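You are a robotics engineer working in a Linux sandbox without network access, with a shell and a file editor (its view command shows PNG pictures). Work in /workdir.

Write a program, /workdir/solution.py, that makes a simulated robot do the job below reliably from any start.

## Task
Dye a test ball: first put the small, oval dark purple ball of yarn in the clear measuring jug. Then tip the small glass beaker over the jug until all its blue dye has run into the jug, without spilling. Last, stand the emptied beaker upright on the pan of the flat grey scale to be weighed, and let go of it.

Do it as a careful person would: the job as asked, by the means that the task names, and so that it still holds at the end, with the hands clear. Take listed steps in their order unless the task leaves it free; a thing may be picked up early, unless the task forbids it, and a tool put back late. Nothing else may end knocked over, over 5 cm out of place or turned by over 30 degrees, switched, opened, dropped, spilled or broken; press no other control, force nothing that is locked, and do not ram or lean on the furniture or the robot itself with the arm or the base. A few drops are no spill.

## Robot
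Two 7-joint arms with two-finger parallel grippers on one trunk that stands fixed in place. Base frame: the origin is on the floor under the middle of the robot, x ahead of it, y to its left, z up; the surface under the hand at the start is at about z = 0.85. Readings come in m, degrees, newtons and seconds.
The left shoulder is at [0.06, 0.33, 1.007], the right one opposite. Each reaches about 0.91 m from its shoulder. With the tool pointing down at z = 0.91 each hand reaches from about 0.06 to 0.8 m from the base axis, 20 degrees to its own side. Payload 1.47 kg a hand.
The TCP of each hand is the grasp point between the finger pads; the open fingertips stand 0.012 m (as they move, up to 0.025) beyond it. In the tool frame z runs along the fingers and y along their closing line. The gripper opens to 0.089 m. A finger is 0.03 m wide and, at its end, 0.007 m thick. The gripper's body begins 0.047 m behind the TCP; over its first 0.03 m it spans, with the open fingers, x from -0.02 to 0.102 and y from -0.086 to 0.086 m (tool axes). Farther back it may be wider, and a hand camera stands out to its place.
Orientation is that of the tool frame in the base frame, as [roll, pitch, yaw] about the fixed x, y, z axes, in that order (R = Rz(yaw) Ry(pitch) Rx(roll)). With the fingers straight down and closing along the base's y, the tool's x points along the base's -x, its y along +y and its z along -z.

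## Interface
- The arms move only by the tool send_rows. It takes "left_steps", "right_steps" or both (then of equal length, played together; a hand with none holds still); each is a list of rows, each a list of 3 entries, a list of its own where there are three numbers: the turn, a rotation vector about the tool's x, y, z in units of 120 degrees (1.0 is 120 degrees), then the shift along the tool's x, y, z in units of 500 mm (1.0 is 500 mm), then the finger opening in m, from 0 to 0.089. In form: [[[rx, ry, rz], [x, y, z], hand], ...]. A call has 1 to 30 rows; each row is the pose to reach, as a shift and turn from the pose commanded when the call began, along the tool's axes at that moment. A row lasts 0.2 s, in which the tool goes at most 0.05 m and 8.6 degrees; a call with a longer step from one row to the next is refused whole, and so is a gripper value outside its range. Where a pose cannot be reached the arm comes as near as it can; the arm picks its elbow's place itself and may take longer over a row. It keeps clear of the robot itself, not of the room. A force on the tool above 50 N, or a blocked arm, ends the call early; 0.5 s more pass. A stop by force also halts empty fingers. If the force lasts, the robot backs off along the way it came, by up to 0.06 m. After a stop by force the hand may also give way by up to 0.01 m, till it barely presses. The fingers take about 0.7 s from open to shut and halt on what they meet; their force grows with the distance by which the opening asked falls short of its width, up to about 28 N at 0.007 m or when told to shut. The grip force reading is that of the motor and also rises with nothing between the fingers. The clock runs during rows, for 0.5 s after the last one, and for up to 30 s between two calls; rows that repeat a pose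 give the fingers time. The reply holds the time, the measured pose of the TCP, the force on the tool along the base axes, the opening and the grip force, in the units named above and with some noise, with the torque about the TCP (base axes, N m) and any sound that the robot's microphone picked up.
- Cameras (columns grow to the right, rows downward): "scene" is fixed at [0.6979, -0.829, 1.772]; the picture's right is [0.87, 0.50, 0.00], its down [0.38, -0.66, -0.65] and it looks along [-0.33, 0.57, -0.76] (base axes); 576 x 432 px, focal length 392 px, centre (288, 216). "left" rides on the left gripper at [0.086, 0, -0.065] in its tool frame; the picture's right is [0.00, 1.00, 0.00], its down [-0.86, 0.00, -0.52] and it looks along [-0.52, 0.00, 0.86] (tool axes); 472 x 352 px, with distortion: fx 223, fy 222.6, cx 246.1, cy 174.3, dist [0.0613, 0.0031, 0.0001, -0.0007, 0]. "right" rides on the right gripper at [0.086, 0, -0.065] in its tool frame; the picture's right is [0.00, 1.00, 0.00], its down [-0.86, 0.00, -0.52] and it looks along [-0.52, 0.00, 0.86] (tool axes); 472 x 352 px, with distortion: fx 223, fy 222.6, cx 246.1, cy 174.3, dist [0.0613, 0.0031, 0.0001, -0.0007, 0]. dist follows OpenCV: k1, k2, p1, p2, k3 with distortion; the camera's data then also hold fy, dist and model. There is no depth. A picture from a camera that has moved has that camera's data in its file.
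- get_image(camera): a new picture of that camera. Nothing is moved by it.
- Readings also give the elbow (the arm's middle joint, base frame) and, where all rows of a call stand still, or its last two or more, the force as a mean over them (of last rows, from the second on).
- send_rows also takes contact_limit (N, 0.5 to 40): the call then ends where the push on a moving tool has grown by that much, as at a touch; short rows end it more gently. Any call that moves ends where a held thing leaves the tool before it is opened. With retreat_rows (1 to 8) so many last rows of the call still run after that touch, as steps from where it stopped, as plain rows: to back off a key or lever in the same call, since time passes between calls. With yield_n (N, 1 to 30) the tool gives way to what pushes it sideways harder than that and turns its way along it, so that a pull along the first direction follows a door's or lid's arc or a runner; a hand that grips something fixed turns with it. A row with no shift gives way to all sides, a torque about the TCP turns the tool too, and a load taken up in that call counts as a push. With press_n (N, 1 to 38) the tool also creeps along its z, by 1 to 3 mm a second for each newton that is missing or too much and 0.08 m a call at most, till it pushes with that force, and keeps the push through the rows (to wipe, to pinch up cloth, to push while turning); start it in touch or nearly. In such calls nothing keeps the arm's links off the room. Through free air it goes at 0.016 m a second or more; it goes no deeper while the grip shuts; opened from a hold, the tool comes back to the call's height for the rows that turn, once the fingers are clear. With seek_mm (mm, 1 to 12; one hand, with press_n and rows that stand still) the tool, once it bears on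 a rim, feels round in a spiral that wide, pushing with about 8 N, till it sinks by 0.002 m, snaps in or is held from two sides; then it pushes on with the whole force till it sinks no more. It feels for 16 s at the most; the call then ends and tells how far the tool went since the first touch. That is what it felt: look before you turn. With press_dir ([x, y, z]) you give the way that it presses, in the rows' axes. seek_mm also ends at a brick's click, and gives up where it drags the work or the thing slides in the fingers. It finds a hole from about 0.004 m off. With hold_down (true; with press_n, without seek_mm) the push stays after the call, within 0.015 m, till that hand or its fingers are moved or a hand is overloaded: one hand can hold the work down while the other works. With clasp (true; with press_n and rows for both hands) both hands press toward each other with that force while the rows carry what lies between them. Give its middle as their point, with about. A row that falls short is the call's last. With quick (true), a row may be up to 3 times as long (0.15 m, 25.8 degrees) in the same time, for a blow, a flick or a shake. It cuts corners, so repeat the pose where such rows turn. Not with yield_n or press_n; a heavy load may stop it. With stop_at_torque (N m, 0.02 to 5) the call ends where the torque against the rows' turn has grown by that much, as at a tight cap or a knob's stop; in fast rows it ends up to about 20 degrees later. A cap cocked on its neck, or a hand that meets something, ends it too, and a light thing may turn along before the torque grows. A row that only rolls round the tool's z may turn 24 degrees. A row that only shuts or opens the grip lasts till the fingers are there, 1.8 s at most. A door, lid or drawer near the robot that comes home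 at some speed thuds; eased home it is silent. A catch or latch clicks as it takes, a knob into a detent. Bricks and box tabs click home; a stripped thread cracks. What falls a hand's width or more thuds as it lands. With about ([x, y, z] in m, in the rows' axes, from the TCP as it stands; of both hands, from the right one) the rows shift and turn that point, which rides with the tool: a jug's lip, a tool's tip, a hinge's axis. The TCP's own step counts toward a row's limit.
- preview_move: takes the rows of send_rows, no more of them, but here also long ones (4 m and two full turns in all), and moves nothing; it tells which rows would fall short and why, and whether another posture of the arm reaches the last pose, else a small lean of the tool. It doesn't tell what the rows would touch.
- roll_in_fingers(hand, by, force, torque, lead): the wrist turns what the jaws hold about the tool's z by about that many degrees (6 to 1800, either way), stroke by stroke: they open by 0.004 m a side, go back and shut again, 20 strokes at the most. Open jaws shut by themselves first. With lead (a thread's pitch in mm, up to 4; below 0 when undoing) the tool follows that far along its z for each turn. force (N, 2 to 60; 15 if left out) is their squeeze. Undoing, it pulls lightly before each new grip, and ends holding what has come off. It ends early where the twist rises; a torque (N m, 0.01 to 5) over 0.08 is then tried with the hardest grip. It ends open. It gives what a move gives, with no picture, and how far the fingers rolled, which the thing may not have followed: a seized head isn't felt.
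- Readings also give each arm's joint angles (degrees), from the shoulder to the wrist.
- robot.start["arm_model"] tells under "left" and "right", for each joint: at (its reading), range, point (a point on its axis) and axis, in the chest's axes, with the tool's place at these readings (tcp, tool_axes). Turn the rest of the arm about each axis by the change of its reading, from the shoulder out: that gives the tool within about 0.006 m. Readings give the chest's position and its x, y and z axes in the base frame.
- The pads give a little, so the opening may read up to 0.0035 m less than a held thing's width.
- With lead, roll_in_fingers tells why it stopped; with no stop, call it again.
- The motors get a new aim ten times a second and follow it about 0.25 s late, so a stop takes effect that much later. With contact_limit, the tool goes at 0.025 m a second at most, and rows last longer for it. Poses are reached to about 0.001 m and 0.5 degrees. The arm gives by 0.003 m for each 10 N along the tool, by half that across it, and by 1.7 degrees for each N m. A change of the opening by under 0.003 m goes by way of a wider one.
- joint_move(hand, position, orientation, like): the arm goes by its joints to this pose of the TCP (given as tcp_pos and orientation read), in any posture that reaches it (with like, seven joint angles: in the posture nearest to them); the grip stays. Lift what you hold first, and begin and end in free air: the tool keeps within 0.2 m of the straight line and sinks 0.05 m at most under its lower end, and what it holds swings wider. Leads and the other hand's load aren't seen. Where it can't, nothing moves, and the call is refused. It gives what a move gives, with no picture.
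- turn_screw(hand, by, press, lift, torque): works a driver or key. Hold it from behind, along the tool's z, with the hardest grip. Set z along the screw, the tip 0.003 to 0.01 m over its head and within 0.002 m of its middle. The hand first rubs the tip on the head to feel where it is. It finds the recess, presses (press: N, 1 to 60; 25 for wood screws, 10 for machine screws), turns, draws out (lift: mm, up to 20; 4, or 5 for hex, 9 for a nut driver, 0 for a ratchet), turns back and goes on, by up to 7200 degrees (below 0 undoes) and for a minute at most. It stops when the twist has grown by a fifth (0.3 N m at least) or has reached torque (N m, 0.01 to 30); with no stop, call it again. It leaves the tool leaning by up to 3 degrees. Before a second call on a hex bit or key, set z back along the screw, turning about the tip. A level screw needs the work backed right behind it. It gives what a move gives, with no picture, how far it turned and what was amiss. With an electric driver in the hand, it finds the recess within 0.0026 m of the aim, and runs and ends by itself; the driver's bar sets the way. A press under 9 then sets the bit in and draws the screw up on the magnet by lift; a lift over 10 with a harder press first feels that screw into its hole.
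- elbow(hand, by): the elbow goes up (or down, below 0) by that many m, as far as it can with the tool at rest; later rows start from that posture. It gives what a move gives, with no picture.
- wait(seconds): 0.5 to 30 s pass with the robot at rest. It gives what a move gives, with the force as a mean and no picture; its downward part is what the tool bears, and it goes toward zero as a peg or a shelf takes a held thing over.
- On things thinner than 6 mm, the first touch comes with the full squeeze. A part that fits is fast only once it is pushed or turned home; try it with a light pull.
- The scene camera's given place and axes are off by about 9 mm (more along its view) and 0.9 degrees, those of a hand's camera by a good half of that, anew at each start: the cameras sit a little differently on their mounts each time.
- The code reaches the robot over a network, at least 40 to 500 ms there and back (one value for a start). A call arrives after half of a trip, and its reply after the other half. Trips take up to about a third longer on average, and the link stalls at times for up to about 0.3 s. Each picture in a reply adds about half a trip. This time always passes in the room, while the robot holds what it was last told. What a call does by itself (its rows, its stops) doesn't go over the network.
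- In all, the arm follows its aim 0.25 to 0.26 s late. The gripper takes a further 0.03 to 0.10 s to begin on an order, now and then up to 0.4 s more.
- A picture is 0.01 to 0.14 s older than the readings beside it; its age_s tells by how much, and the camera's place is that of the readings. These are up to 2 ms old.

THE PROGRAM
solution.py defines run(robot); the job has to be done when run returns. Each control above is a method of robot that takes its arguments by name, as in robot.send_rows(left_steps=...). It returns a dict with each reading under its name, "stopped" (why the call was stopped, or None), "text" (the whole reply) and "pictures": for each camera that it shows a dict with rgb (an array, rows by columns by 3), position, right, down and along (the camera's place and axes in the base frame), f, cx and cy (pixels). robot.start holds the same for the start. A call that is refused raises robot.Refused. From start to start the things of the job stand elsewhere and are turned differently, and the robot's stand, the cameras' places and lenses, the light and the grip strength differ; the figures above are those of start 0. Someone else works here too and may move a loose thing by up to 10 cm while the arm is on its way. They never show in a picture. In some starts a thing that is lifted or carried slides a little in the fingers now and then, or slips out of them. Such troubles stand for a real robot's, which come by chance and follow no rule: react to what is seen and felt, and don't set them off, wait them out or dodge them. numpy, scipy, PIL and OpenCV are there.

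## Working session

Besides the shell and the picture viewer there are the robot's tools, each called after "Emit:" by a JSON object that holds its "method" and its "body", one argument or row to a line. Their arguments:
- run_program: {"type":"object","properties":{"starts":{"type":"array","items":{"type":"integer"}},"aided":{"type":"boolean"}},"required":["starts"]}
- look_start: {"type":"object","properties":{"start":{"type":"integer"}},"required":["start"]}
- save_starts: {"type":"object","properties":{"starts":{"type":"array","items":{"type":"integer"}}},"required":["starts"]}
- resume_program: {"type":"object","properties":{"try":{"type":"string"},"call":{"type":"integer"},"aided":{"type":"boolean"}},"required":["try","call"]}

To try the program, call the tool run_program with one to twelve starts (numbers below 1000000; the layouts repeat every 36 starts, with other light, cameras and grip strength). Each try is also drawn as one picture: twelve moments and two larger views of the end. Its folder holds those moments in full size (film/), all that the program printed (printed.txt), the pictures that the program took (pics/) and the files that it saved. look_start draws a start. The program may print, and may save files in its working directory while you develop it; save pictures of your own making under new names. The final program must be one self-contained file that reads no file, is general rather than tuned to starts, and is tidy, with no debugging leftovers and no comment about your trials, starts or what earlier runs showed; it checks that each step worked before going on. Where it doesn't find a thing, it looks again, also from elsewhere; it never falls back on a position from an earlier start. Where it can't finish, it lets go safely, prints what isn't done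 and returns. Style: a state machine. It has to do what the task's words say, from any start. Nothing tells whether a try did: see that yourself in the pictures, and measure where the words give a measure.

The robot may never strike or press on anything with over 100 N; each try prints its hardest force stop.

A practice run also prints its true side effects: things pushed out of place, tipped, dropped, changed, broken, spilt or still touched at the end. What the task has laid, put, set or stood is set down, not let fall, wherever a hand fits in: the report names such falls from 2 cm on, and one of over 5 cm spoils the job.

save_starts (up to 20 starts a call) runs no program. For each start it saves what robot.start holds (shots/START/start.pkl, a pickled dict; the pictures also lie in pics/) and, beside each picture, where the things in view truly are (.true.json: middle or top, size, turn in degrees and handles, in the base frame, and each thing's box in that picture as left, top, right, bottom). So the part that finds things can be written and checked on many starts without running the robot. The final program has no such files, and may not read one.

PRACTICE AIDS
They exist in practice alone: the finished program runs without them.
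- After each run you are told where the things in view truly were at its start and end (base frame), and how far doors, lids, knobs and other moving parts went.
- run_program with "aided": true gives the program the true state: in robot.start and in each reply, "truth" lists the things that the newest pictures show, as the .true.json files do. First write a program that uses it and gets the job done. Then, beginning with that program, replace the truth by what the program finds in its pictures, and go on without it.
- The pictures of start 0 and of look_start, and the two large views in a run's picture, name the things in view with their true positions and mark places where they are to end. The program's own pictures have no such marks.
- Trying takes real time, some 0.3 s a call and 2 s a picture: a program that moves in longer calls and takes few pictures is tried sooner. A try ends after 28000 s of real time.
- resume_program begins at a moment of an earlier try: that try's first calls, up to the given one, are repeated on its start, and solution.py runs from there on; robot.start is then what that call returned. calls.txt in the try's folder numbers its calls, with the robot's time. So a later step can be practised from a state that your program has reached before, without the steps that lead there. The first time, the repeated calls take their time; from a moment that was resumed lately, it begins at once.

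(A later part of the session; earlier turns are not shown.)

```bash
        r=s.r.send_rows(**k); s.up(r); s.last=r
        for h in HANDS:
            if h+'_steps' in k: _say(h,len(k[h+'_steps']),r[h+'_tcp_pos'],np.round(r[h+'_joint angles']).astype(int).tolist(),'F',r[h+'_force'],'w',r[h+'_grip_width'],r[h+'_finger_force'])
        for l in r['text'].split('\n'):
            if not l.startswith(('left_','right_','chest','t:')) and 'joints allow' not in l: _say('!!',l[:140])
        return r
    def wait(s,**k):
        r=s.r.wait(**k); s.up(r); s.last=r; _say('wait',r['left_mean force'],r['right_mean force']); return r
    def preview_move(s,**k):
        r=s.r.preview_move(**k)
        if 'every row' not in r['text']: _say('!! preview',r['text'])
        return r
def _wrap(name,f):
    def g(*a,**k):
        t=_tm.process_time(); p=f(*a,**k)
        _say('find',name,'pic',len(_LOG)-1,None if p is None else (np.round(p.foot,4).tolist(),round(float(p.yaw)),np.round(getattr(p,'ev',[]),2).tolist()) if isinstance(p,Place) else np.round([p.ahead,p.below,p.tilt],4).tolist(),'%.1fs'%(_tm.process_time()-t)); return p
    return g
for _n in FINDERS: FINDERS[_n]=_wrap(_n,FINDERS[_n])
find_hold=_wrap('hold',find_hold)
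def _ws(n,f):
    def g(s):
        _S['state']=n; _S.setdefault('seq',[]).append(n); return f(s)
    return g
for _st in State:
    if _st is not State.END: setattr(Job,_st.value,_ws(_st.value,getattr(Job,_st.value)))
_ch=Job.choose
def _choose(s,hand,options,path_of,purpose):
    t=_tm.process_time(); o=_ch(s,hand,options,path_of,purpose)
    _say('choose',purpose,np.round(np.array(o,float),2).tolist(),'strain %.2f'%s.strain(hand,path_of(*o)),'%.1fs'%(_tm.process_time()-t)); return o
Job.choose=_choose
def run(robot):
    job=Job(_Proxy(robot))
    try: job.run()
    except Exception: _say(_tb.format_exc()); print(_tb.format_exc()[-600:])
    _pk.dump(dict(pics=_LOG,mounts={n:(c.mount,c.wood) for n,c in job.cameras.items()},seq=_S.get('seq')),open('log.pkl','wb'))
    open('log.txt','w').write('\n'.join(_TXT)+'\n')
E
cat > build.sh <<'E'
#!/bin/bash
cd /workdir; cat src/a_head.py src/b_view.py src/c_find.py src/d_arm.py src/e_job.py > clean.py
if [ "$1" = clean ]; then cp clean.py solution.py; else cat clean.py src/z_debug.py > solution.py; fi
python3 -c "import solution"
E
chmod +x build.sh; ./build.sh; python3 t4.py | grep -v "'ball', [0-9]"
```

```text
[-14.93   1.63  74.5 ]
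[-8.    0.22 74.5 ]
[-8.72 -0.4  74.5 ]
[-9.68 -5.11 74.5 ]
('beaker', 0, 'left', 'start') 7 [ 2.1  -1.18 -0.  ] [0.98 1.46 0.  ]
('beaker', 1, 'right', 'start') 8 [ 3.   -2.55 -0.  ] [1.16 1.62 0.  ]
('beaker', 2, 'scene', 'start') 8 [ 1.54 -0.67 -0.  ] [1.09 1.18 0.  ]
('beaker', 4, 'right', 'survey1') 8 [ 0.94 -3.03  0.  ] [0.92 1.47 0.  ]
('beaker', 6, 'right', 'survey') 6 [-1.49 -1.16 -0.  ] [1.01 1.32 0.  ]
('beaker', 7, 'scene', 'survey') 8 [ 1.56 -0.71  0.  ] [1.05 1.29 0.  ]
('beaker', 11, 'right', 'beaker') 7 [ 0.93 -0.06 -0.  ] [0.92 1.03 0.  ]
('beaker', 12, 'right', 'beaker') 8 [ 2.8  -0.44 -0.  ] [1.13 2.17 0.  ]
('beaker', 15, 'left', 'drips') 2 [ 3.49 19.6   0.  ] [9.22 2.48 0.  ]
('jug', 0, 'left', 'start') 6 [ 0.72 -0.89 -4.8   0.48  0.86  0.16] [0.63 0.44 7.37 0.06 0.03 0.01]
('jug', 1, 'right', 'start') 7 [ 0.28 -2.1   3.98  0.59  0.79  0.21] [0.49 0.96 2.76 0.15 0.02 0.09]
('jug', 2, 'scene', 'start') 1 [  1.79  -1.3  171.53   0.49   1.     0.19] [0. 0. 0. 0. 0. 0.]
('jug', 5, 'left', 'survey') 8 [  0.46   1.41 -43.71   0.47   0.92   0.14] [ 0.4   1.11 35.97  0.06  0.03  0.04]
('jug', 7, 'scene', 'survey') 1 [  1.01  -1.34 179.27   0.46   1.     0.19] [0. 0. 0. 0. 0. 0.]
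('jug', 9, 'left', 'jug') 4 [1.47 0.47 8.51 0.39 0.99 0.14] [ 0.17  0.31 50.98  0.02  0.02  0.03]
('jug', 10, 'left', 'in') 6 [ 1.36  0.14 80.77  0.46  1.    0.19] [ 0.29  0.31 33.41  0.03  0.    0.04]
('scale', 1, 'right', 'start') 8 [0.33 1.16 0.71] [1.09 1.78 0.59]
('scale', 2, 'scene', 'start') 8 [1.72 0.38 0.15] [1.51 2.15 0.31]
('scale', 6, 'right', 'survey') 5 [ 1.67 -0.54  0.3 ] [0.78 1.9  0.12]
('scale', 7, 'scene', 'survey') 8 [1.78 0.33 0.18] [1.4  2.06 0.28]
('scale', 14, 'right', 'set') 8 [ 0.44 -0.85  0.1 ] [0.78 0.96 0.18]
```

```bash
cd /workdir; ls; cat build.sh; wc -l src/*; cat src/a_head.py src/b_view.py
```

```text
build.sh
cam.py
clean.py
ev.py
exp2.py
k1.py
k2.py
kin.py
lib0.py
mont.py
pics
runs
shots
show.py
solution.py
src
start0
t1.py
t2.py
t3.py
t4.py
t5.py
v
z1.py
z2.py
z3.py
z4.py
#!/bin/bash
cd /workdir; cat src/a_head.py src/b_view.py src/c_find.py src/d_arm.py src/e_job.py > clean.py
if [ "$1" = clean ]; then cp clean.py solution.py; else cat clean.py src/z_debug.py > solution.py; fi
python3 -c "import solution"
   87 src/a_head.py
  117 src/b_view.py
  202 src/c_find.py
  257 src/d_arm.py
  399 src/e_job.py
   56 src/z_debug.py
 1118 total
"""Dye a test ball: ball into the jug, dye into the jug, beaker onto the scale.

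The left hand moves the ball and then watches the jug; the right hand moves the
beaker.  Lengths are in metres and angles in degrees, in the base frame.
"""
from dataclasses import dataclass
from enum import Enum
from itertools import combinations

import cv2
import numpy as np
from scipy import ndimage
from scipy.optimize import least_squares, minimize

HANDS = ("left", "right")
CAMERAS = HANDS + ("scene",)
UP = np.array([0.0, 0.0, 1.0])

# The table, and the part of it that the arms can reach.
TABLE = 0.85
AREA_LOW, AREA_HIGH = np.array([0.10, -0.75]), np.array([0.95, 0.75])
OWN_STAND = 0.27    # nearer than this, the pictures show the robot's stand beside the table

# Sizes of the things.
BALL_RADIUS, BALL_LENGTH = 0.0195, 0.067
JUG_HEIGHT, JUG_RADIUS, JUG_FOOT_RADIUS = 0.145, 0.0585, 0.046
JUG_SPOUT_REACH, JUG_HANDLE_REACH = 0.070, 0.101
JUG_TOP = TABLE + JUG_HEIGHT
BEAKER_HEIGHT, BEAKER_RADIUS = 0.095, 0.035
DYE_RADIUS, DYE_FLOOR, DYE_LEVEL = 0.033, 0.002, 0.046
SCALE_LENGTH, SCALE_WIDTH, SCALE_CORNER, SCALE_TOP = 0.22, 0.171, 0.018, TABLE + 0.018
PAN_OFFSET, DISPLAY_OFFSET = 0.018, -0.085


# ---------------------------------------------------------------- geometry

def rotation(vector):
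    """The rotation matrix of a rotation vector."""
    return cv2.Rodrigues(np.radians(np.asarray(vector, float)))[0]


def rotation_vector(matrix):
    """The rotation vector of a turn of less than 180 degrees."""
    sine = (matrix - matrix.T)[[2, 0, 1], [1, 2, 0]] / 2
    size = np.linalg.norm(sine)
    return sine * np.degrees(np.arctan2(size, (np.trace(matrix) - 1) / 2)) / max(size, 1e-12)


def heading(angle):
    """The level unit vector (or vectors) at this angle from the base's x."""
    angle = np.radians(angle)
    return np.stack([np.cos(angle), np.sin(angle), np.zeros_like(angle)], -1)


def bearing(vector):
    return np.degrees(np.arctan2(vector[1], vector[0]))


def at_height(point, z):
    return np.array([point[0], point[1], z])


def apart(a, b):
    """The level distance between two points."""
    return np.hypot(a[0] - b[0], a[1] - b[1])


def circle(radius, z=0.0, count=36):
    return radius * heading(np.arange(count) * 360 / count) + z * UP


def table_grid(cell, z=TABLE):
    """Points over the reachable area; rows run along x and columns along y."""
    x, y = (np.arange(low, high, cell) for low, high in zip(AREA_LOW, AREA_HIGH))
    return np.stack(np.broadcast_arrays(x[:, None], y[None, :], z), -1).astype(np.float32)


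@dataclass
class Place:
    """Where a thing rests on the table, and how it is turned."""
    foot: np.ndarray
    yaw: float = 0.0

    def put(self, points):
        """Points given in the thing's own axes, in the base frame."""
        return self.foot + np.asarray(points) @ rotation(self.yaw * UP).T


# ---------------------------------------------------------------- pictures

class Camera:
    """What has been learnt about one camera; all its views share it."""

    def __init__(self):
        self.mount = np.zeros(6)    # its shift and turn from the given pose, in its own axes
        self.wood = None            # the colour in which it shows the table


class View:
    """A picture with its camera's geometry, in log colours relative to the table's wood."""

    def __init__(self, camera, picture):
        self.camera = camera
        self.given_place = np.array(picture["position"], float)
        self.given_axes = np.array([picture["right"], picture["down"], picture["along"]], float).T
        self.focal = np.array([picture["f"], picture.get("fy", picture["f"])])
        self.centre = np.array([picture["cx"], picture["cy"]]) - 0.5
        self.k1, self.k2 = picture.get("dist", (0, 0))[:2]
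        red, green, blue = np.log(np.asarray(picture["rgb"], np.float32) + 6).transpose(2, 0, 1)
        colour = np.dstack([(red + green + blue) / 3, red - green, blue - green])
        if camera.wood is None:
            samples, seen = self.sample(cv2.blur(colour, (3, 3)), table_grid(0.01))
            warmth = (samples[..., 1] - samples[..., 2])[seen]
            camera.wood = np.median(samples[seen][warmth > np.percentile(warmth, 80) - 0.15], axis=0)
        self.sharp = colour[..., 0] - camera.wood[0]
        self.light, self.red, self.blue = cv2.split(cv2.GaussianBlur(colour - camera.wood, (0, 0), 0.9))
        self.bare = (abs(self.red) < 0.07) & (abs(self.blue) < 0.1) & (self.light > -0.9) & (self.light < 0.45)

    @property
    def place(self):
        return self.given_place + self.given_axes @ self.camera.mount[:3]

    @property
    def axes(self):
        return self.given_axes @ rotation(self.camera.mount[3:])

    def stretch(self, flat):
        square = np.minimum((flat ** 2).sum(-1, keepdims=True), 9.0)
        return 1 + self.k1 * square + self.k2 * square ** 2

    def project(self, points):
        local = (points - self.place) @ self.axes
        flat = local[..., :2] / np.maximum(local[..., 2:], 1e-4)
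        return flat * self.stretch(flat) * self.focal + self.centre

    def pixel_size(self, point):
        """How long a pixel is at this point."""
        return max((point - self.place) @ self.axes[:, 2], 0.02) / self.focal[0]

    def locate(self, pixels, z):
        """The points at height z that these pixels show."""
        flat = bent = (np.asarray(pixels, float) - self.centre) / self.focal
        for _ in range(6):
            flat = bent / self.stretch(flat)
        rays = np.concatenate([flat, np.ones_like(flat[..., :1])], -1) @ self.axes.T
        return self.place + rays * (z - self.place[2]) / np.minimum(rays[..., 2:], -1e-3)

    def sample(self, image, points):
        """An image's values at points of the room (a 2-d array of them), and which of them are in the picture."""
        pixels = np.clip(self.project(points), -9, 9999).astype(np.float32)
        seen = ((pixels >= 0) & (pixels <= np.array(image.shape[1::-1]) - 1)).all(-1)
        return cv2.remap(np.asarray(image, np.float32), pixels, None, cv2.INTER_LINEAR), seen


def grain(view, cell):
    """The wood's grain as seen from straight above, and where it is clear of other things."""
    grid = table_grid(cell)
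    light, seen = view.sample(view.light, grid)
    wood = ndimage.binary_closing(view.sample(view.bare, grid)[0] > 0.5, iterations=2)
    bare = ndimage.binary_erosion(wood & seen, iterations=2).astype(np.float32)
    shade = cv2.GaussianBlur(light * bare, (0, 0), 5) / (cv2.GaussianBlur(bare, (0, 0), 5) + 1e-3)
    return cv2.GaussianBlur((light - shade) * bare, (0, 0), 1.0), bare


def match_grain(first, second, cell, search, half=14):
    """Pairs of table points at which two grain maps show the same spot."""
    (image_a, bare_a), (image_b, bare_b) = first, second
    rim = half + search
    usable = np.pad(cv2.blur(bare_a * bare_b, (2 * half + 1,) * 2)[rim:-rim, rim:-rim] > 0.9, rim)
    corners = cv2.goodFeaturesToTrack(image_a, 40, 0.02, 12, mask=usable.astype(np.uint8), blockSize=9)
    pairs = []
    for col, row in [] if corners is None else corners[:, 0].astype(int):
        patch = image_a[row - half:row + half + 1, col - half:col + half + 1]
        around = image_b[row - rim:row + rim + 1, col - rim:col + rim + 1]
        fit = cv2.matchTemplate(around, patch, cv2.TM_CCOEFF_NORMED)
        i, j = np.unravel_index(fit.argmax(), fit.shape)
        if fit[i, j] > 0.65 and 0 < i < 2 * search and 0 < j < 2 * search:
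            fine = [(a - c) / (2 * (a - 2 * b + c) - 1e-9) for a, b, c in (fit[i - 1:i + 2, j], fit[i, j - 1:j + 2])]
            pairs.append([(row, col), (row + i - search + fine[0], col + j - search + fine[1])])
    level = np.reshape(pairs, (-1, 2, 2)) * cell + AREA_LOW
    return np.concatenate([level, np.full_like(level[..., :1], TABLE)], -1)


def calibrate(views, cameras, cell=0.002):
    """Set the cameras' mount errors so that all views agree on the table's grain."""
    spread = np.tile([0.005, 0.005, 0.01, 0.6, 0.6, 0.6], len(cameras))

    def misfit(scaled):
        for camera, mount in zip(cameras, (scaled * spread).reshape(-1, 6)):
            camera.mount = mount
        gaps = [(a.locate(in_a, TABLE) - b.locate(in_b, TABLE))[:, :2].ravel() for a, b, in_a, in_b in matches]
        gaps = np.concatenate(gaps) / noise
        return np.concatenate([np.sign(gaps) * np.sqrt(np.log1p(gaps ** 2)), scaled])

    for search, noise in ((26, 0.004), (5, 0.001)):
        maps = [grain(view, cell) for view in views]
        matches = []
        for (a, map_a), (b, map_b) in combinations(zip(views, maps), 2):
            pairs = match_grain(map_a, map_b, cell, search)
            matches.append((a, b, a.project(pairs[:, 0]), b.project(pairs[:, 1])))
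        result = least_squares(misfit, np.concatenate([camera.mount for camera in cameras]) / spread, max_nfev=40)
        misfit(result.x)
    return result
```

```bash
cd /workdir; cat src/c_find.py src/d_arm.py
```

```text
# ---------------------------------------------------------------- finding things

def ball_shape():
    along = np.linspace(-0.5, 0.5, 13)
    rings = [circle(BALL_RADIUS * np.sqrt(1 - (t / 0.6) ** 2), t * BALL_LENGTH, 20) for t in along]
    return np.concatenate(rings)[:, ::-1] + BALL_RADIUS * UP


def scale_shape():
    corner = circle(SCALE_CORNER, count=32)
    inner = np.array([SCALE_LENGTH, SCALE_WIDTH, 0]) / 2 - SCALE_CORNER
    return corner + np.sign(corner) * inner + (SCALE_TOP - TABLE) * UP


BALL_SHAPE, SCALE_SHAPE = ball_shape(), scale_shape()
DYE_SHAPE = np.concatenate([circle(DYE_RADIUS, DYE_FLOOR), circle(DYE_RADIUS, DYE_LEVEL)])
COMPASS = circle(1.0, count=24)[:, :2]


def purple(view, least=0.27):
    return (view.blue + 1.3 * view.red > least) & (view.blue > 0.2) & (view.red > -0.13) & (view.red < 0.2)


def dye_blue(view):
    """Vivid blue, with the paler blue round it where the glass reflects."""
    bluish = (view.red < 0.0) & (view.blue > 0.42) & (view.blue + view.light > 0.3)
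    return ndimage.binary_propagation(bluish & (view.blue > 0.7), mask=bluish)


def pale_grey(view):
    return (abs(view.red + 0.18) < 0.1) & (abs(view.blue - 0.25) < 0.14) & (view.light > 0.15)


def outlines(mask, least_area=25):
    """The outline pixels of each patch of a mask."""
    mask = cv2.morphologyEx(mask.astype(np.uint8), cv2.MORPH_CLOSE, np.ones((3, 3), np.uint8))
    mask = cv2.morphologyEx(mask, cv2.MORPH_OPEN, cv2.getStructuringElement(cv2.MORPH_CROSS, (3, 3)))
    found = cv2.findContours(mask, cv2.RETR_EXTERNAL, cv2.CHAIN_APPROX_NONE)[0]
    return [outline[:, 0] for outline in found if cv2.contourArea(outline) >= least_area]


def extents(pixels):
    """How far a set of pixels reaches in each direction of the picture."""
    return (pixels @ COMPASS.T).max(0)


def fit_patches(view, mask, shape, tolerance):
    """Yield (doubt, place) for each patch of the mask whose outline is that of the shape resting on the table."""
    for outline in outlines(mask):
        cut_off = (outline == 0).any() or (outline == np.array(mask.shape[::-1]) - 1).any()
        level = view.locate(outline, TABLE + shape[:, 2].mean())[:, :2]
        middle = level.mean(0)
        if cut_off or (middle < AREA_LOW).any() or (middle > AREA_HIGH).any():
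            continue
        size = view.pixel_size(at_height(middle, TABLE))

        def misfit(pose):
            drawn = view.project(Place(at_height(pose, TABLE), pose[2]).put(shape))
            return extents(drawn) - extents(outline) - 0.4

        start = [*middle, bearing(np.linalg.eigh(np.cov(level.T))[1][:, 1])]
        if np.abs(misfit(start)).mean() * size > 0.02:
            continue
        fit = least_squares(misfit, start, x_scale=[0.01, 0.01, 20], loss="soft_l1")
        error = np.sqrt(np.mean(fit.fun ** 2)) * size
        if error < tolerance and cv2.contourArea(outline) > 0.8 * cv2.contourArea(cv2.convexHull(outline)):
            yield error + size, Place(at_height(fit.x, TABLE), fit.x[2])


def surest(sightings):
    return min(sightings, key=lambda sighting: sighting[0], default=(None, None))[1]


def find_ball(views):
    return surest(found for view in views for found in fit_patches(view, purple(view), BALL_SHAPE, 0.003))


def find_beaker(views):
    return surest(found for view in views for found in fit_patches(view, dye_blue(view), DYE_SHAPE, 0.003))


def find_scale(views):
    """The scale, turned so that its own x runs from the display to the pan."""
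    display = np.linspace([DISPLAY_OFFSET, -0.025, 0], [DISPLAY_OFFSET, 0.025, 0], 20) + (SCALE_TOP - TABLE) * UP
    sightings = []
    for view in views:
        for doubt, place in fit_patches(view, pale_grey(view), SCALE_SHAPE, 0.006):
            ends = (place, Place(place.foot, place.yaw + 180))
            green = [-view.sample(view.red + view.blue, end.put(display)[None])[0].mean() for end in ends]
            sightings.append((doubt, ends[np.argmax(green)]))
    return surest(sightings)


def jug_rim(angles):
    """Points of the jug's rim in its own axes: the handle is along x and the spout opposite."""
    from_spout = np.abs(angles % 360 - 180)
    radius = JUG_RADIUS + (JUG_SPOUT_REACH - JUG_RADIUS) * np.exp(-(from_spout / 21) ** 1.6)
    return radius[..., None] * heading(angles) + JUG_HEIGHT * UP


def line_strength(on, one_side, other_side):
    """How well brightnesses on and beside a line show a thin bright line, from -1 to 1."""
    return np.tanh((on - np.maximum(one_side, other_side)) / 0.04 + 0.5)


def rim_votes(view, cell):
    """For each place of the table, how much of a jug's rim the view shows above it."""
    light, seen = view.sample(view.light, table_grid(cell, JUG_TOP))
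    seen = ndimage.binary_erosion(seen, iterations=3) & (view.place[2] > JUG_TOP + 0.1)

    def shifted(image, by):
        move = np.float32([[1, 0, -by[1] / cell], [0, 1, -by[0] / cell]])
        return cv2.warpAffine(image, move, image.shape[::-1])

    votes = np.zeros_like(light)
    for across in heading(np.arange(0, 180, 7.5)):
        line = line_strength(light, shifted(light, 0.005 * across), shifted(light, -0.005 * across)) * seen
        votes += shifted(line, JUG_RADIUS * across) + shifted(line, -JUG_RADIUS * across)
    return votes / 48


def rim_evidence(view, jug):
    """The share of the jug's rim that shows as a bright line."""
    angles = np.arange(0, 360, 3.0)
    rim = jug.put(jug_rim(angles))
    pixels = view.project(rim)
    along = np.roll(pixels, -1, 0) - np.roll(pixels, 1, 0)
    across = along[:, ::-1] * [1, -1] / (np.linalg.norm(along, axis=1, keepdims=True) + 1e-9)
    reach = max(2.5, 0.004 / view.pixel_size(rim.mean(0)))
    strips = np.clip(pixels + across * reach * np.array([-1, -0.3, 0, 0.3, 1])[:, None, None], -9, 9999)
    light = cv2.remap(view.light, strips.astype(np.float32), None, cv2.INTER_LINEAR, borderValue=np.nan)
    return np.nan_to_num(np.tanh((light[1:4].mean(0) - np.maximum(light[0], light[4])) / 0.08 + 0.2)).mean()


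def covered(view, points):
    """For each row of points, the share behind which the view shows no bare wood (all of it, if out of sight)."""
    bare, seen = view.sample(view.bare, points)
    return 1 - (bare * seen).mean(-1)


def handle_yaw(views, foot):
    """The direction in which the jug's handle shows as a pale band, with the spout bending the rim opposite."""
    yaws = np.arange(0, 360, 4.0)
    bow = np.array([(0.068, 0.138), (0.074, 0.138), (0.08, 0.137), (0.086, 0.135), (0.092, 0.125), (0.096, 0.1)])
    points = foot + heading(yaws)[:, None] * bow[:, :1] + bow[:, 1:] * UP
    aside = heading(yaws + 90)[:, None]
    score = np.zeros(len(yaws))
    for view in views:
        light, seen = zip(*(view.sample(view.light, points + by * aside) for by in (-0.018, -0.008, 0, 0.008, 0.018)))
        band = np.tanh((np.mean(light[1:4], 0) - np.maximum(light[0], light[4])) / 0.15) * np.all(seen, 0)
        score += np.maximum(band.mean(1), 0) + 4 * np.array([rim_evidence(view, Place(foot, yaw)) for yaw in yaws])
    return yaws[score.argmax()]


def find_jug(views, cell=0.002):
    """The jug, by its bright rim over a body that dulls the wood in every view."""
    grid = table_grid(cell)
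    votes = cv2.GaussianBlur(sum(np.maximum(rim_votes(view, cell), 0) ** 2 for view in views), (0, 0), 0.7)
    peaks = np.argwhere(votes == ndimage.maximum_filter(votes, 9))
    body = np.concatenate([circle(0.8 * JUG_FOOT_RADIUS, z, 12) for z in (0.04, 0.08, 0.12)])[None]
    sightings = []
    for row, col in peaks[np.argsort(-votes[tuple(peaks.T)])[:3]]:
        foot = grid[row, col].astype(float)
        if min(covered(view, foot + body)[0] for view in views) < 0.5:
            continue
        yaw = handle_yaw(views, foot)

        def moved(change):
            return Place(foot + [change[0] / 1000, change[1] / 1000, 0], yaw + 3 * change[2])

        fit = minimize(lambda change: -sum(rim_evidence(view, moved(change)) for view in views), np.zeros(3),
                       method="Nelder-Mead", options={"initial_simplex": 2 * np.eye(4, 3, -1), "xatol": 0.1})
        jug = moved(fit.x)
        jug.ev=[rim_evidence(view, jug) for view in views]; jug.cov=[covered(view, foot + body)[0] for view in views]; jug.v=votes[row,col]
        DBG.append(jug)
        if max(rim_evidence(view, jug) for view in views) > 0.35:
            sightings.append((fit.fun, jug))
    return surest(sightings)


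def ring_evidence(view, ring):
    """The share of a ring of glass that shows as a line, bright or dark."""
    pixels = view.project(ring)
    along = np.roll(pixels, -1, 0) - np.roll(pixels, 1, 0)
    across = along[:, ::-1] * [1, -1] / (np.linalg.norm(along, axis=1, keepdims=True) + 1e-9)
    return 1.0


def clutter_distances(views, things, cell=0.01):
    """A grid over the table of the distance to whatever else lies on it: all that hides the wood from every view."""
    grid = table_grid(cell)
    hidden = ~np.any([view.sample(cv2.blur(view.bare * 1.0, (5, 5)), grid)[0] > 0.7 for view in views], 0)
    hidden &= grid[..., 0] > OWN_STAND
    for name, reach in (("ball", 0.05), ("beaker", 0.06), ("jug", 0.1)):
        hidden &= np.linalg.norm(grid - things[name].foot, axis=-1) > reach
    height = np.minimum(0.045 + ndimage.distance_transform_edt(hidden) * cell, 0.14) * ndimage.binary_opening(hidden)
    on_scale = abs((grid - things["scale"].foot) @ rotation(things["scale"].yaw * UP))[..., :2]
    height[(on_scale < [SCALE_LENGTH / 2 + cell, SCALE_WIDTH / 2 + cell]).all(-1)] = SCALE_TOP - TABLE
    return ndimage.distance_transform_edt(np.arange(0, 0.3, cell) >= height[..., None]) * cell

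DBG=[]

# ---------------------------------------------------------------- arms
#
# A hand's pose is a "station": x, y, z, azimuth, pitch, lean.  The fingers point
# along the azimuth and down by the pitch (90 is straight down), with the camera
# trailing.  The azimuth is not wrapped, so it also tells how the wrist is wound.

OPEN, SHUT = 0.089, 0.0
GRIP_PITCH = 40.0                       # the pitch at which a held beaker is upright
TRAVEL = JUG_TOP + 0.11                 # hands and loads cross the table at this height
BRISK, GENTLE, SLOW = (0.04, 7.0), (0.022, 5.0), (0.008, 4.0)   # metres and degrees a row
MAST = (0.0, 0.0, 0.03, 2.0)            # the post between the arms: x, y, radius, top
FINGERS_DOWN = np.diag([-1.0, 1.0, -1.0])
GRIP_TO_TOOL = rotation([0, GRIP_PITCH - 90, 0]) @ FINGERS_DOWN


class Trouble(Exception):
    """A step did not go as planned."""


def station(point, azimuth, pitch=90.0, lean=0.0):
    return np.array([*point, azimuth, pitch, lean], float)


def shifted_by(pose, shift):
    return station(pose[:3] + shift, *pose[3:])


def raised_to(pose, z):
    return station(at_height(pose, z), *pose[3:])


def grip_axes(pose):
    """Axes that ride with the hand and are ahead, left and up when it holds a beaker upright."""
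    return rotation(pose[3] * UP) @ rotation([-pose[5], pose[4] - GRIP_PITCH, 0])


def tool_axes(pose):
    return grip_axes(pose) @ GRIP_TO_TOOL


def sweep(start, stations, pace):
    """One station a row, through the given ones, easing in and out of each leg."""
    path = []
    for goal in stations:
        change = goal - start
        length = max(np.linalg.norm(change[:3]) / pace[0], np.linalg.norm(change[3:]) / pace[1])
        if length > 0.01:
            rows = np.arange(int(np.ceil(length)) + 2)
            done = np.cumsum(np.minimum(np.minimum(rows, rows[::-1]) + 1, 3))
            path += [start + change * part for part in done / done[-1]]
        start = goal
    return path


def hand_spheres(opening):
    """The hand as spheres in the tool frame: x, y, z, radius."""
    side = np.array([[0, opening / 2 + 0.002, 0.008, 0.016], [0, opening / 2 + 0.004, -0.015, 0.016],
                     [0, opening / 2 + 0.022, -0.04, 0.012], [0, 0.04 + 0.39 * opening, -0.035 - 0.31 * opening, 0.014],
                     [0, 0.025, -0.07, 0.032], [0, 0.02, -0.105, 0.036]])
    middle = [[0, 0, -0.145, 0.045], [0, 0, -0.19, 0.045], [0, 0, -0.24, 0.055],
              [-0.038, 0, -0.095, 0.027], [0.09, 0, -0.075, 0.024], [0.06, 0, -0.1, 0.012]]
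    return np.concatenate([side, side * [1, -1, 1, 1], middle])


def placed(spheres, origin, axes):
    return np.column_stack([origin + spheres[:, :3] @ axes.T, spheres[:, 3]])


def gap_to_posts(spheres, posts):
    """The least gap between spheres and upright cylinders (x, y, radius, top)."""
    posts = np.array(posts)
    aside = np.linalg.norm(spheres[:, None, :2] - posts[:, :2], axis=-1) - posts[:, 2]
    above = spheres[:, None, 2] - posts[:, 3]
    return (np.hypot(np.maximum(aside, 0), np.maximum(above, 0)) - spheres[:, 3:]).min()


class Hand:
    """One arm: its kinematics, the station last commanded, and its moves."""

    def __init__(self, robot, name, readings):
        self.robot, self.name, self.readings = robot, name, readings
        model = robot.start["arm_model"][name]
        chest, axes = np.array(readings["chest position"]), np.array(readings["chest axes"])
        self.rest, self.limits = np.array(model["at"]), np.array(model["range"])
        self.points, self.axes = chest + np.array(model["point"]) @ axes, np.array(model["axis"]) @ axes
        self.tcp, self.tool = chest + np.array(model["tcp"]) @ axes, (np.array(model["tool_axes"]) @ axes).T
        self.shoulder = self.points[0]
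        self.opening = OPEN
        self.at = self.measured(180 + self.rest[6] * self.axes[6, 2])

    def read(self, what):
        return np.array(self.readings[f"{self.name}_{what}"])

    def measured(self, near_azimuth=None):
        """The station that the readings show."""
        near_azimuth = self.at[3] if near_azimuth is None else near_azimuth
        roll, pitch, yaw = self.read("orientation")
        axes = rotation(yaw * UP) @ rotation([0, pitch, 0]) @ rotation([roll, 0, 0]) @ GRIP_TO_TOOL.T
        swing = np.cross(axes[2], UP)
        swing *= np.degrees(np.arctan2(np.linalg.norm(swing), axes[2, 2])) / max(np.linalg.norm(swing), 1e-9)
        azimuth = bearing((axes @ rotation(-swing))[:, 0])
        azimuth += 360 * round((near_azimuth - azimuth) / 360)
        return station(self.read("tcp_pos"), azimuth, GRIP_PITCH + swing[1], -swing[0])

    def facing(self, point, turn):
        """The azimuth that is turned so far from the line from the shoulder; at 180 the wrist is unwound."""
        return bearing(point - self.shoulder) + turn

    def forward(self, joints):
        """The tool's place and axes, and each joint's point and axis."""
        turn, shift, points, axes = np.eye(3), np.zeros(3), [], []
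        for point, axis, angle in zip(self.points, self.axes, joints - self.rest):
            points.append(turn @ point + shift)
            axes.append(turn @ axis)
            turn = turn @ rotation(axis * angle)
            shift = points[-1] - turn @ point
        return turn @ self.tcp + shift, turn @ self.tool, np.array(points), np.array(axes)

    def postures(self, path):
        """The joint angles by which the arm follows a path with the least motion, or None if it can't."""
        joints, postures = self.read("joint angles"), []
        for pose in path:
            wanted = tool_axes(pose)
            for _ in range(4):
                tcp, tool, points, axes = self.forward(joints)
                error = np.concatenate([pose[:3] - tcp, 0.3 * np.radians(rotation_vector(wanted @ tool.T))])
                slopes = np.vstack([np.cross(axes, tcp - points).T, 0.3 * axes.T])
                joints = joints + np.degrees(slopes.T @ np.linalg.solve(slopes @ slopes.T + 1e-5 * np.eye(6), error))
                if np.linalg.norm(error) < 0.003:
                    break
            else:
                return None
            if self.play(joints) < 0:
                return None
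            postures.append(joints)
        return np.array(postures)

    def play(self, joints):
        """How far the nearest joint is from its end, counting a stretched elbow as one."""
        return min((joints - self.limits[:, 0]).min(), (self.limits[:, 1] - joints).min(), joints[..., 3].min() - 25)

    def spheres(self, joints):
        """The arm's links and the hand as spheres in the base frame."""
        tcp, tool, points, _ = self.forward(joints)
        links = np.concatenate([np.linspace(points[1], points[3], 4), np.linspace(points[3], points[4], 5)[1:]])
        return np.column_stack([links, np.full(len(links), 0.07)]), placed(hand_spheres(self.opening), tcp, tool)

    def row(self, pose):
        axes = tool_axes(self.at)
        turn, shift = rotation_vector(axes.T @ tool_axes(pose)), axes.T @ (pose - self.at)[:3]
        return [(turn / 120).tolist(), (shift / 0.5).tolist(), self.opening]

    def reaches(self, path):
        """Whether the robot itself says that it can follow the path."""
        picks = np.unique(np.linspace(0, len(path) - 1, 30).round().astype(int))
        reply = self.robot.preview_move(**{f"{self.name}_steps": [self.row(path[i]) for i in picks]})
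        return "fall short" not in reply["text"]

    def send(self, path, **options):
        """Follow the path; return why the hand did not get to its end, or None."""
        for first in range(0, len(path), 30):
            part = path[first:first + 30]
            reply = self.robot.send_rows(**{f"{self.name}_steps": [self.row(pose) for pose in part]}, **options)
            self.readings.update(reply)
            reached = self.measured((self.at[3] + part[-1][3]) / 2)
            short = np.linalg.norm((reached - part[-1])[:3]) > 0.008 or np.abs(reached - part[-1])[3:].max() > 4
            if reply["stopped"] or short:
                self.at = reached
                return reply["stopped"] or "it fell short"
            self.at = part[-1]
        return None

    def follow(self, path, **options):
        stopped = self.send(path, **options)
        if stopped:
            raise Trouble(f"the {self.name} hand's move ended early: {stopped}")

    def move(self, *stations, pace=BRISK, **options):
        self.follow(sweep(self.at, stations, pace), **options)

    def grip(self, opening):
        self.opening = opening
        self.follow([self.at] * 2)

    def holds(self, narrowest, widest):
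        return self.opening == SHUT and narrowest < self.read("grip_width") < widest

    def load(self, seconds=1.0):
        """The weight that the hand bears, in newtons."""
        self.readings.update(self.robot.wait(seconds=seconds))
        return -self.read("mean force")[2]

    def route(self, goal, pace=BRISK, via=()):
        """A path that rises, crosses the table above the things on it, and sinks to the goal."""
        ends = [raised_to(pose, max(pose[2], TRAVEL)) for pose in (self.at, goal)]
        return sweep(self.at, [ends[0], *via, ends[1], goal], pace)


# ---------------------------------------------------------------- the beaker in the hand

GRIP_HEIGHT, GRIP_SETBACK = 0.071, 0.004    # the TCP above the beaker's foot, and short of its axis
POUR_TILT, POUR_STEP = 116.0, 4.0           # brisk enough that the dye doesn't creep down the outside
POUR_GAP, LIP_SETBACK = 0.018, 0.015        # the room left over the jug's rim, and the lip short of its middle
BEAKER_SHAPE = np.concatenate([circle(BEAKER_RADIUS), circle(BEAKER_RADIUS + 0.002, BEAKER_HEIGHT)])


@dataclass
class Hold:
    """How the beaker sits in the fingers: its foot ahead of and below the TCP, and its tilt about their line."""
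    ahead: float = GRIP_SETBACK
    below: float = GRIP_HEIGHT
    tilt: float = 0.0

    def put(self, points, pose):
        """Points given in the beaker's own axes, in the base frame, with the hand at this station."""
        turn = grip_axes(pose) @ rotation([0, self.tilt, 0])
        return pose[:3] + (np.asarray(points) + [self.ahead, 0, -self.below]) @ turn.T

    def upright_at(self, foot, azimuth):
        """The station that holds the beaker upright with its foot at this point."""
        pose = station(np.zeros(3), azimuth, GRIP_PITCH - self.tilt)
        return shifted_by(pose, foot - self.put(np.zeros(3), pose))

    def pouring(self, jug, azimuth, side):
        """The path that tips the beaker, `side` degrees left of ahead, with its lip over the jug and all above the rim."""
        lip = BEAKER_RADIUS * heading(side) + BEAKER_HEIGHT * UP
        spot = jug.foot - LIP_SETBACK * heading(azimuth + side)
        path = []
        for tilt in np.arange(0, POUR_TILT + 1, POUR_STEP):
            ahead, left, _ = tilt * heading(side)
            pose = station(np.zeros(3), azimuth, GRIP_PITCH - self.tilt + ahead, left)
            hand = placed(hand_spheres(2 * BEAKER_RADIUS), pose[:3], tool_axes(pose))
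            lowest = min(self.put(BEAKER_SHAPE, pose)[:, 2].min(), (hand[:, 2] - hand[:, 3]).min())
            path.append(shifted_by(pose, at_height(spot - self.put(lip, pose), JUG_TOP + POUR_GAP - lowest)))
        return path

    @property
    def secure(self):
        return self.below < GRIP_HEIGHT + 0.014 and abs(self.ahead) < 0.013 and abs(self.tilt) < 15


def find_hold(view, pose):
    """How the full beaker sits in the hand at this station, from the dye's outline in that hand's view."""
    outline = max(outlines(dye_blue(view), 2000), key=cv2.contourArea, default=None)
    if outline is None:
        return None

    def misfit(values):
        hold = Hold(*values[:3])
        dye = DYE_SHAPE + [0, values[3], 0]
        dye[:, 2] += (dye[:, 2] > DYE_FLOOR) * dye[:, 0] * np.tan(np.radians(hold.tilt + pose[4] - GRIP_PITCH))
        return extents(view.project(hold.put(dye, pose))) - extents(outline) - 0.4

    fit = least_squares(misfit, [GRIP_SETBACK, GRIP_HEIGHT, 0, 0], x_scale=[0.01, 0.01, 10, 0.01], loss="soft_l1")
    return Hold(*fit.x[:3]) if np.median(np.abs(fit.fun)) < 4 else None
```

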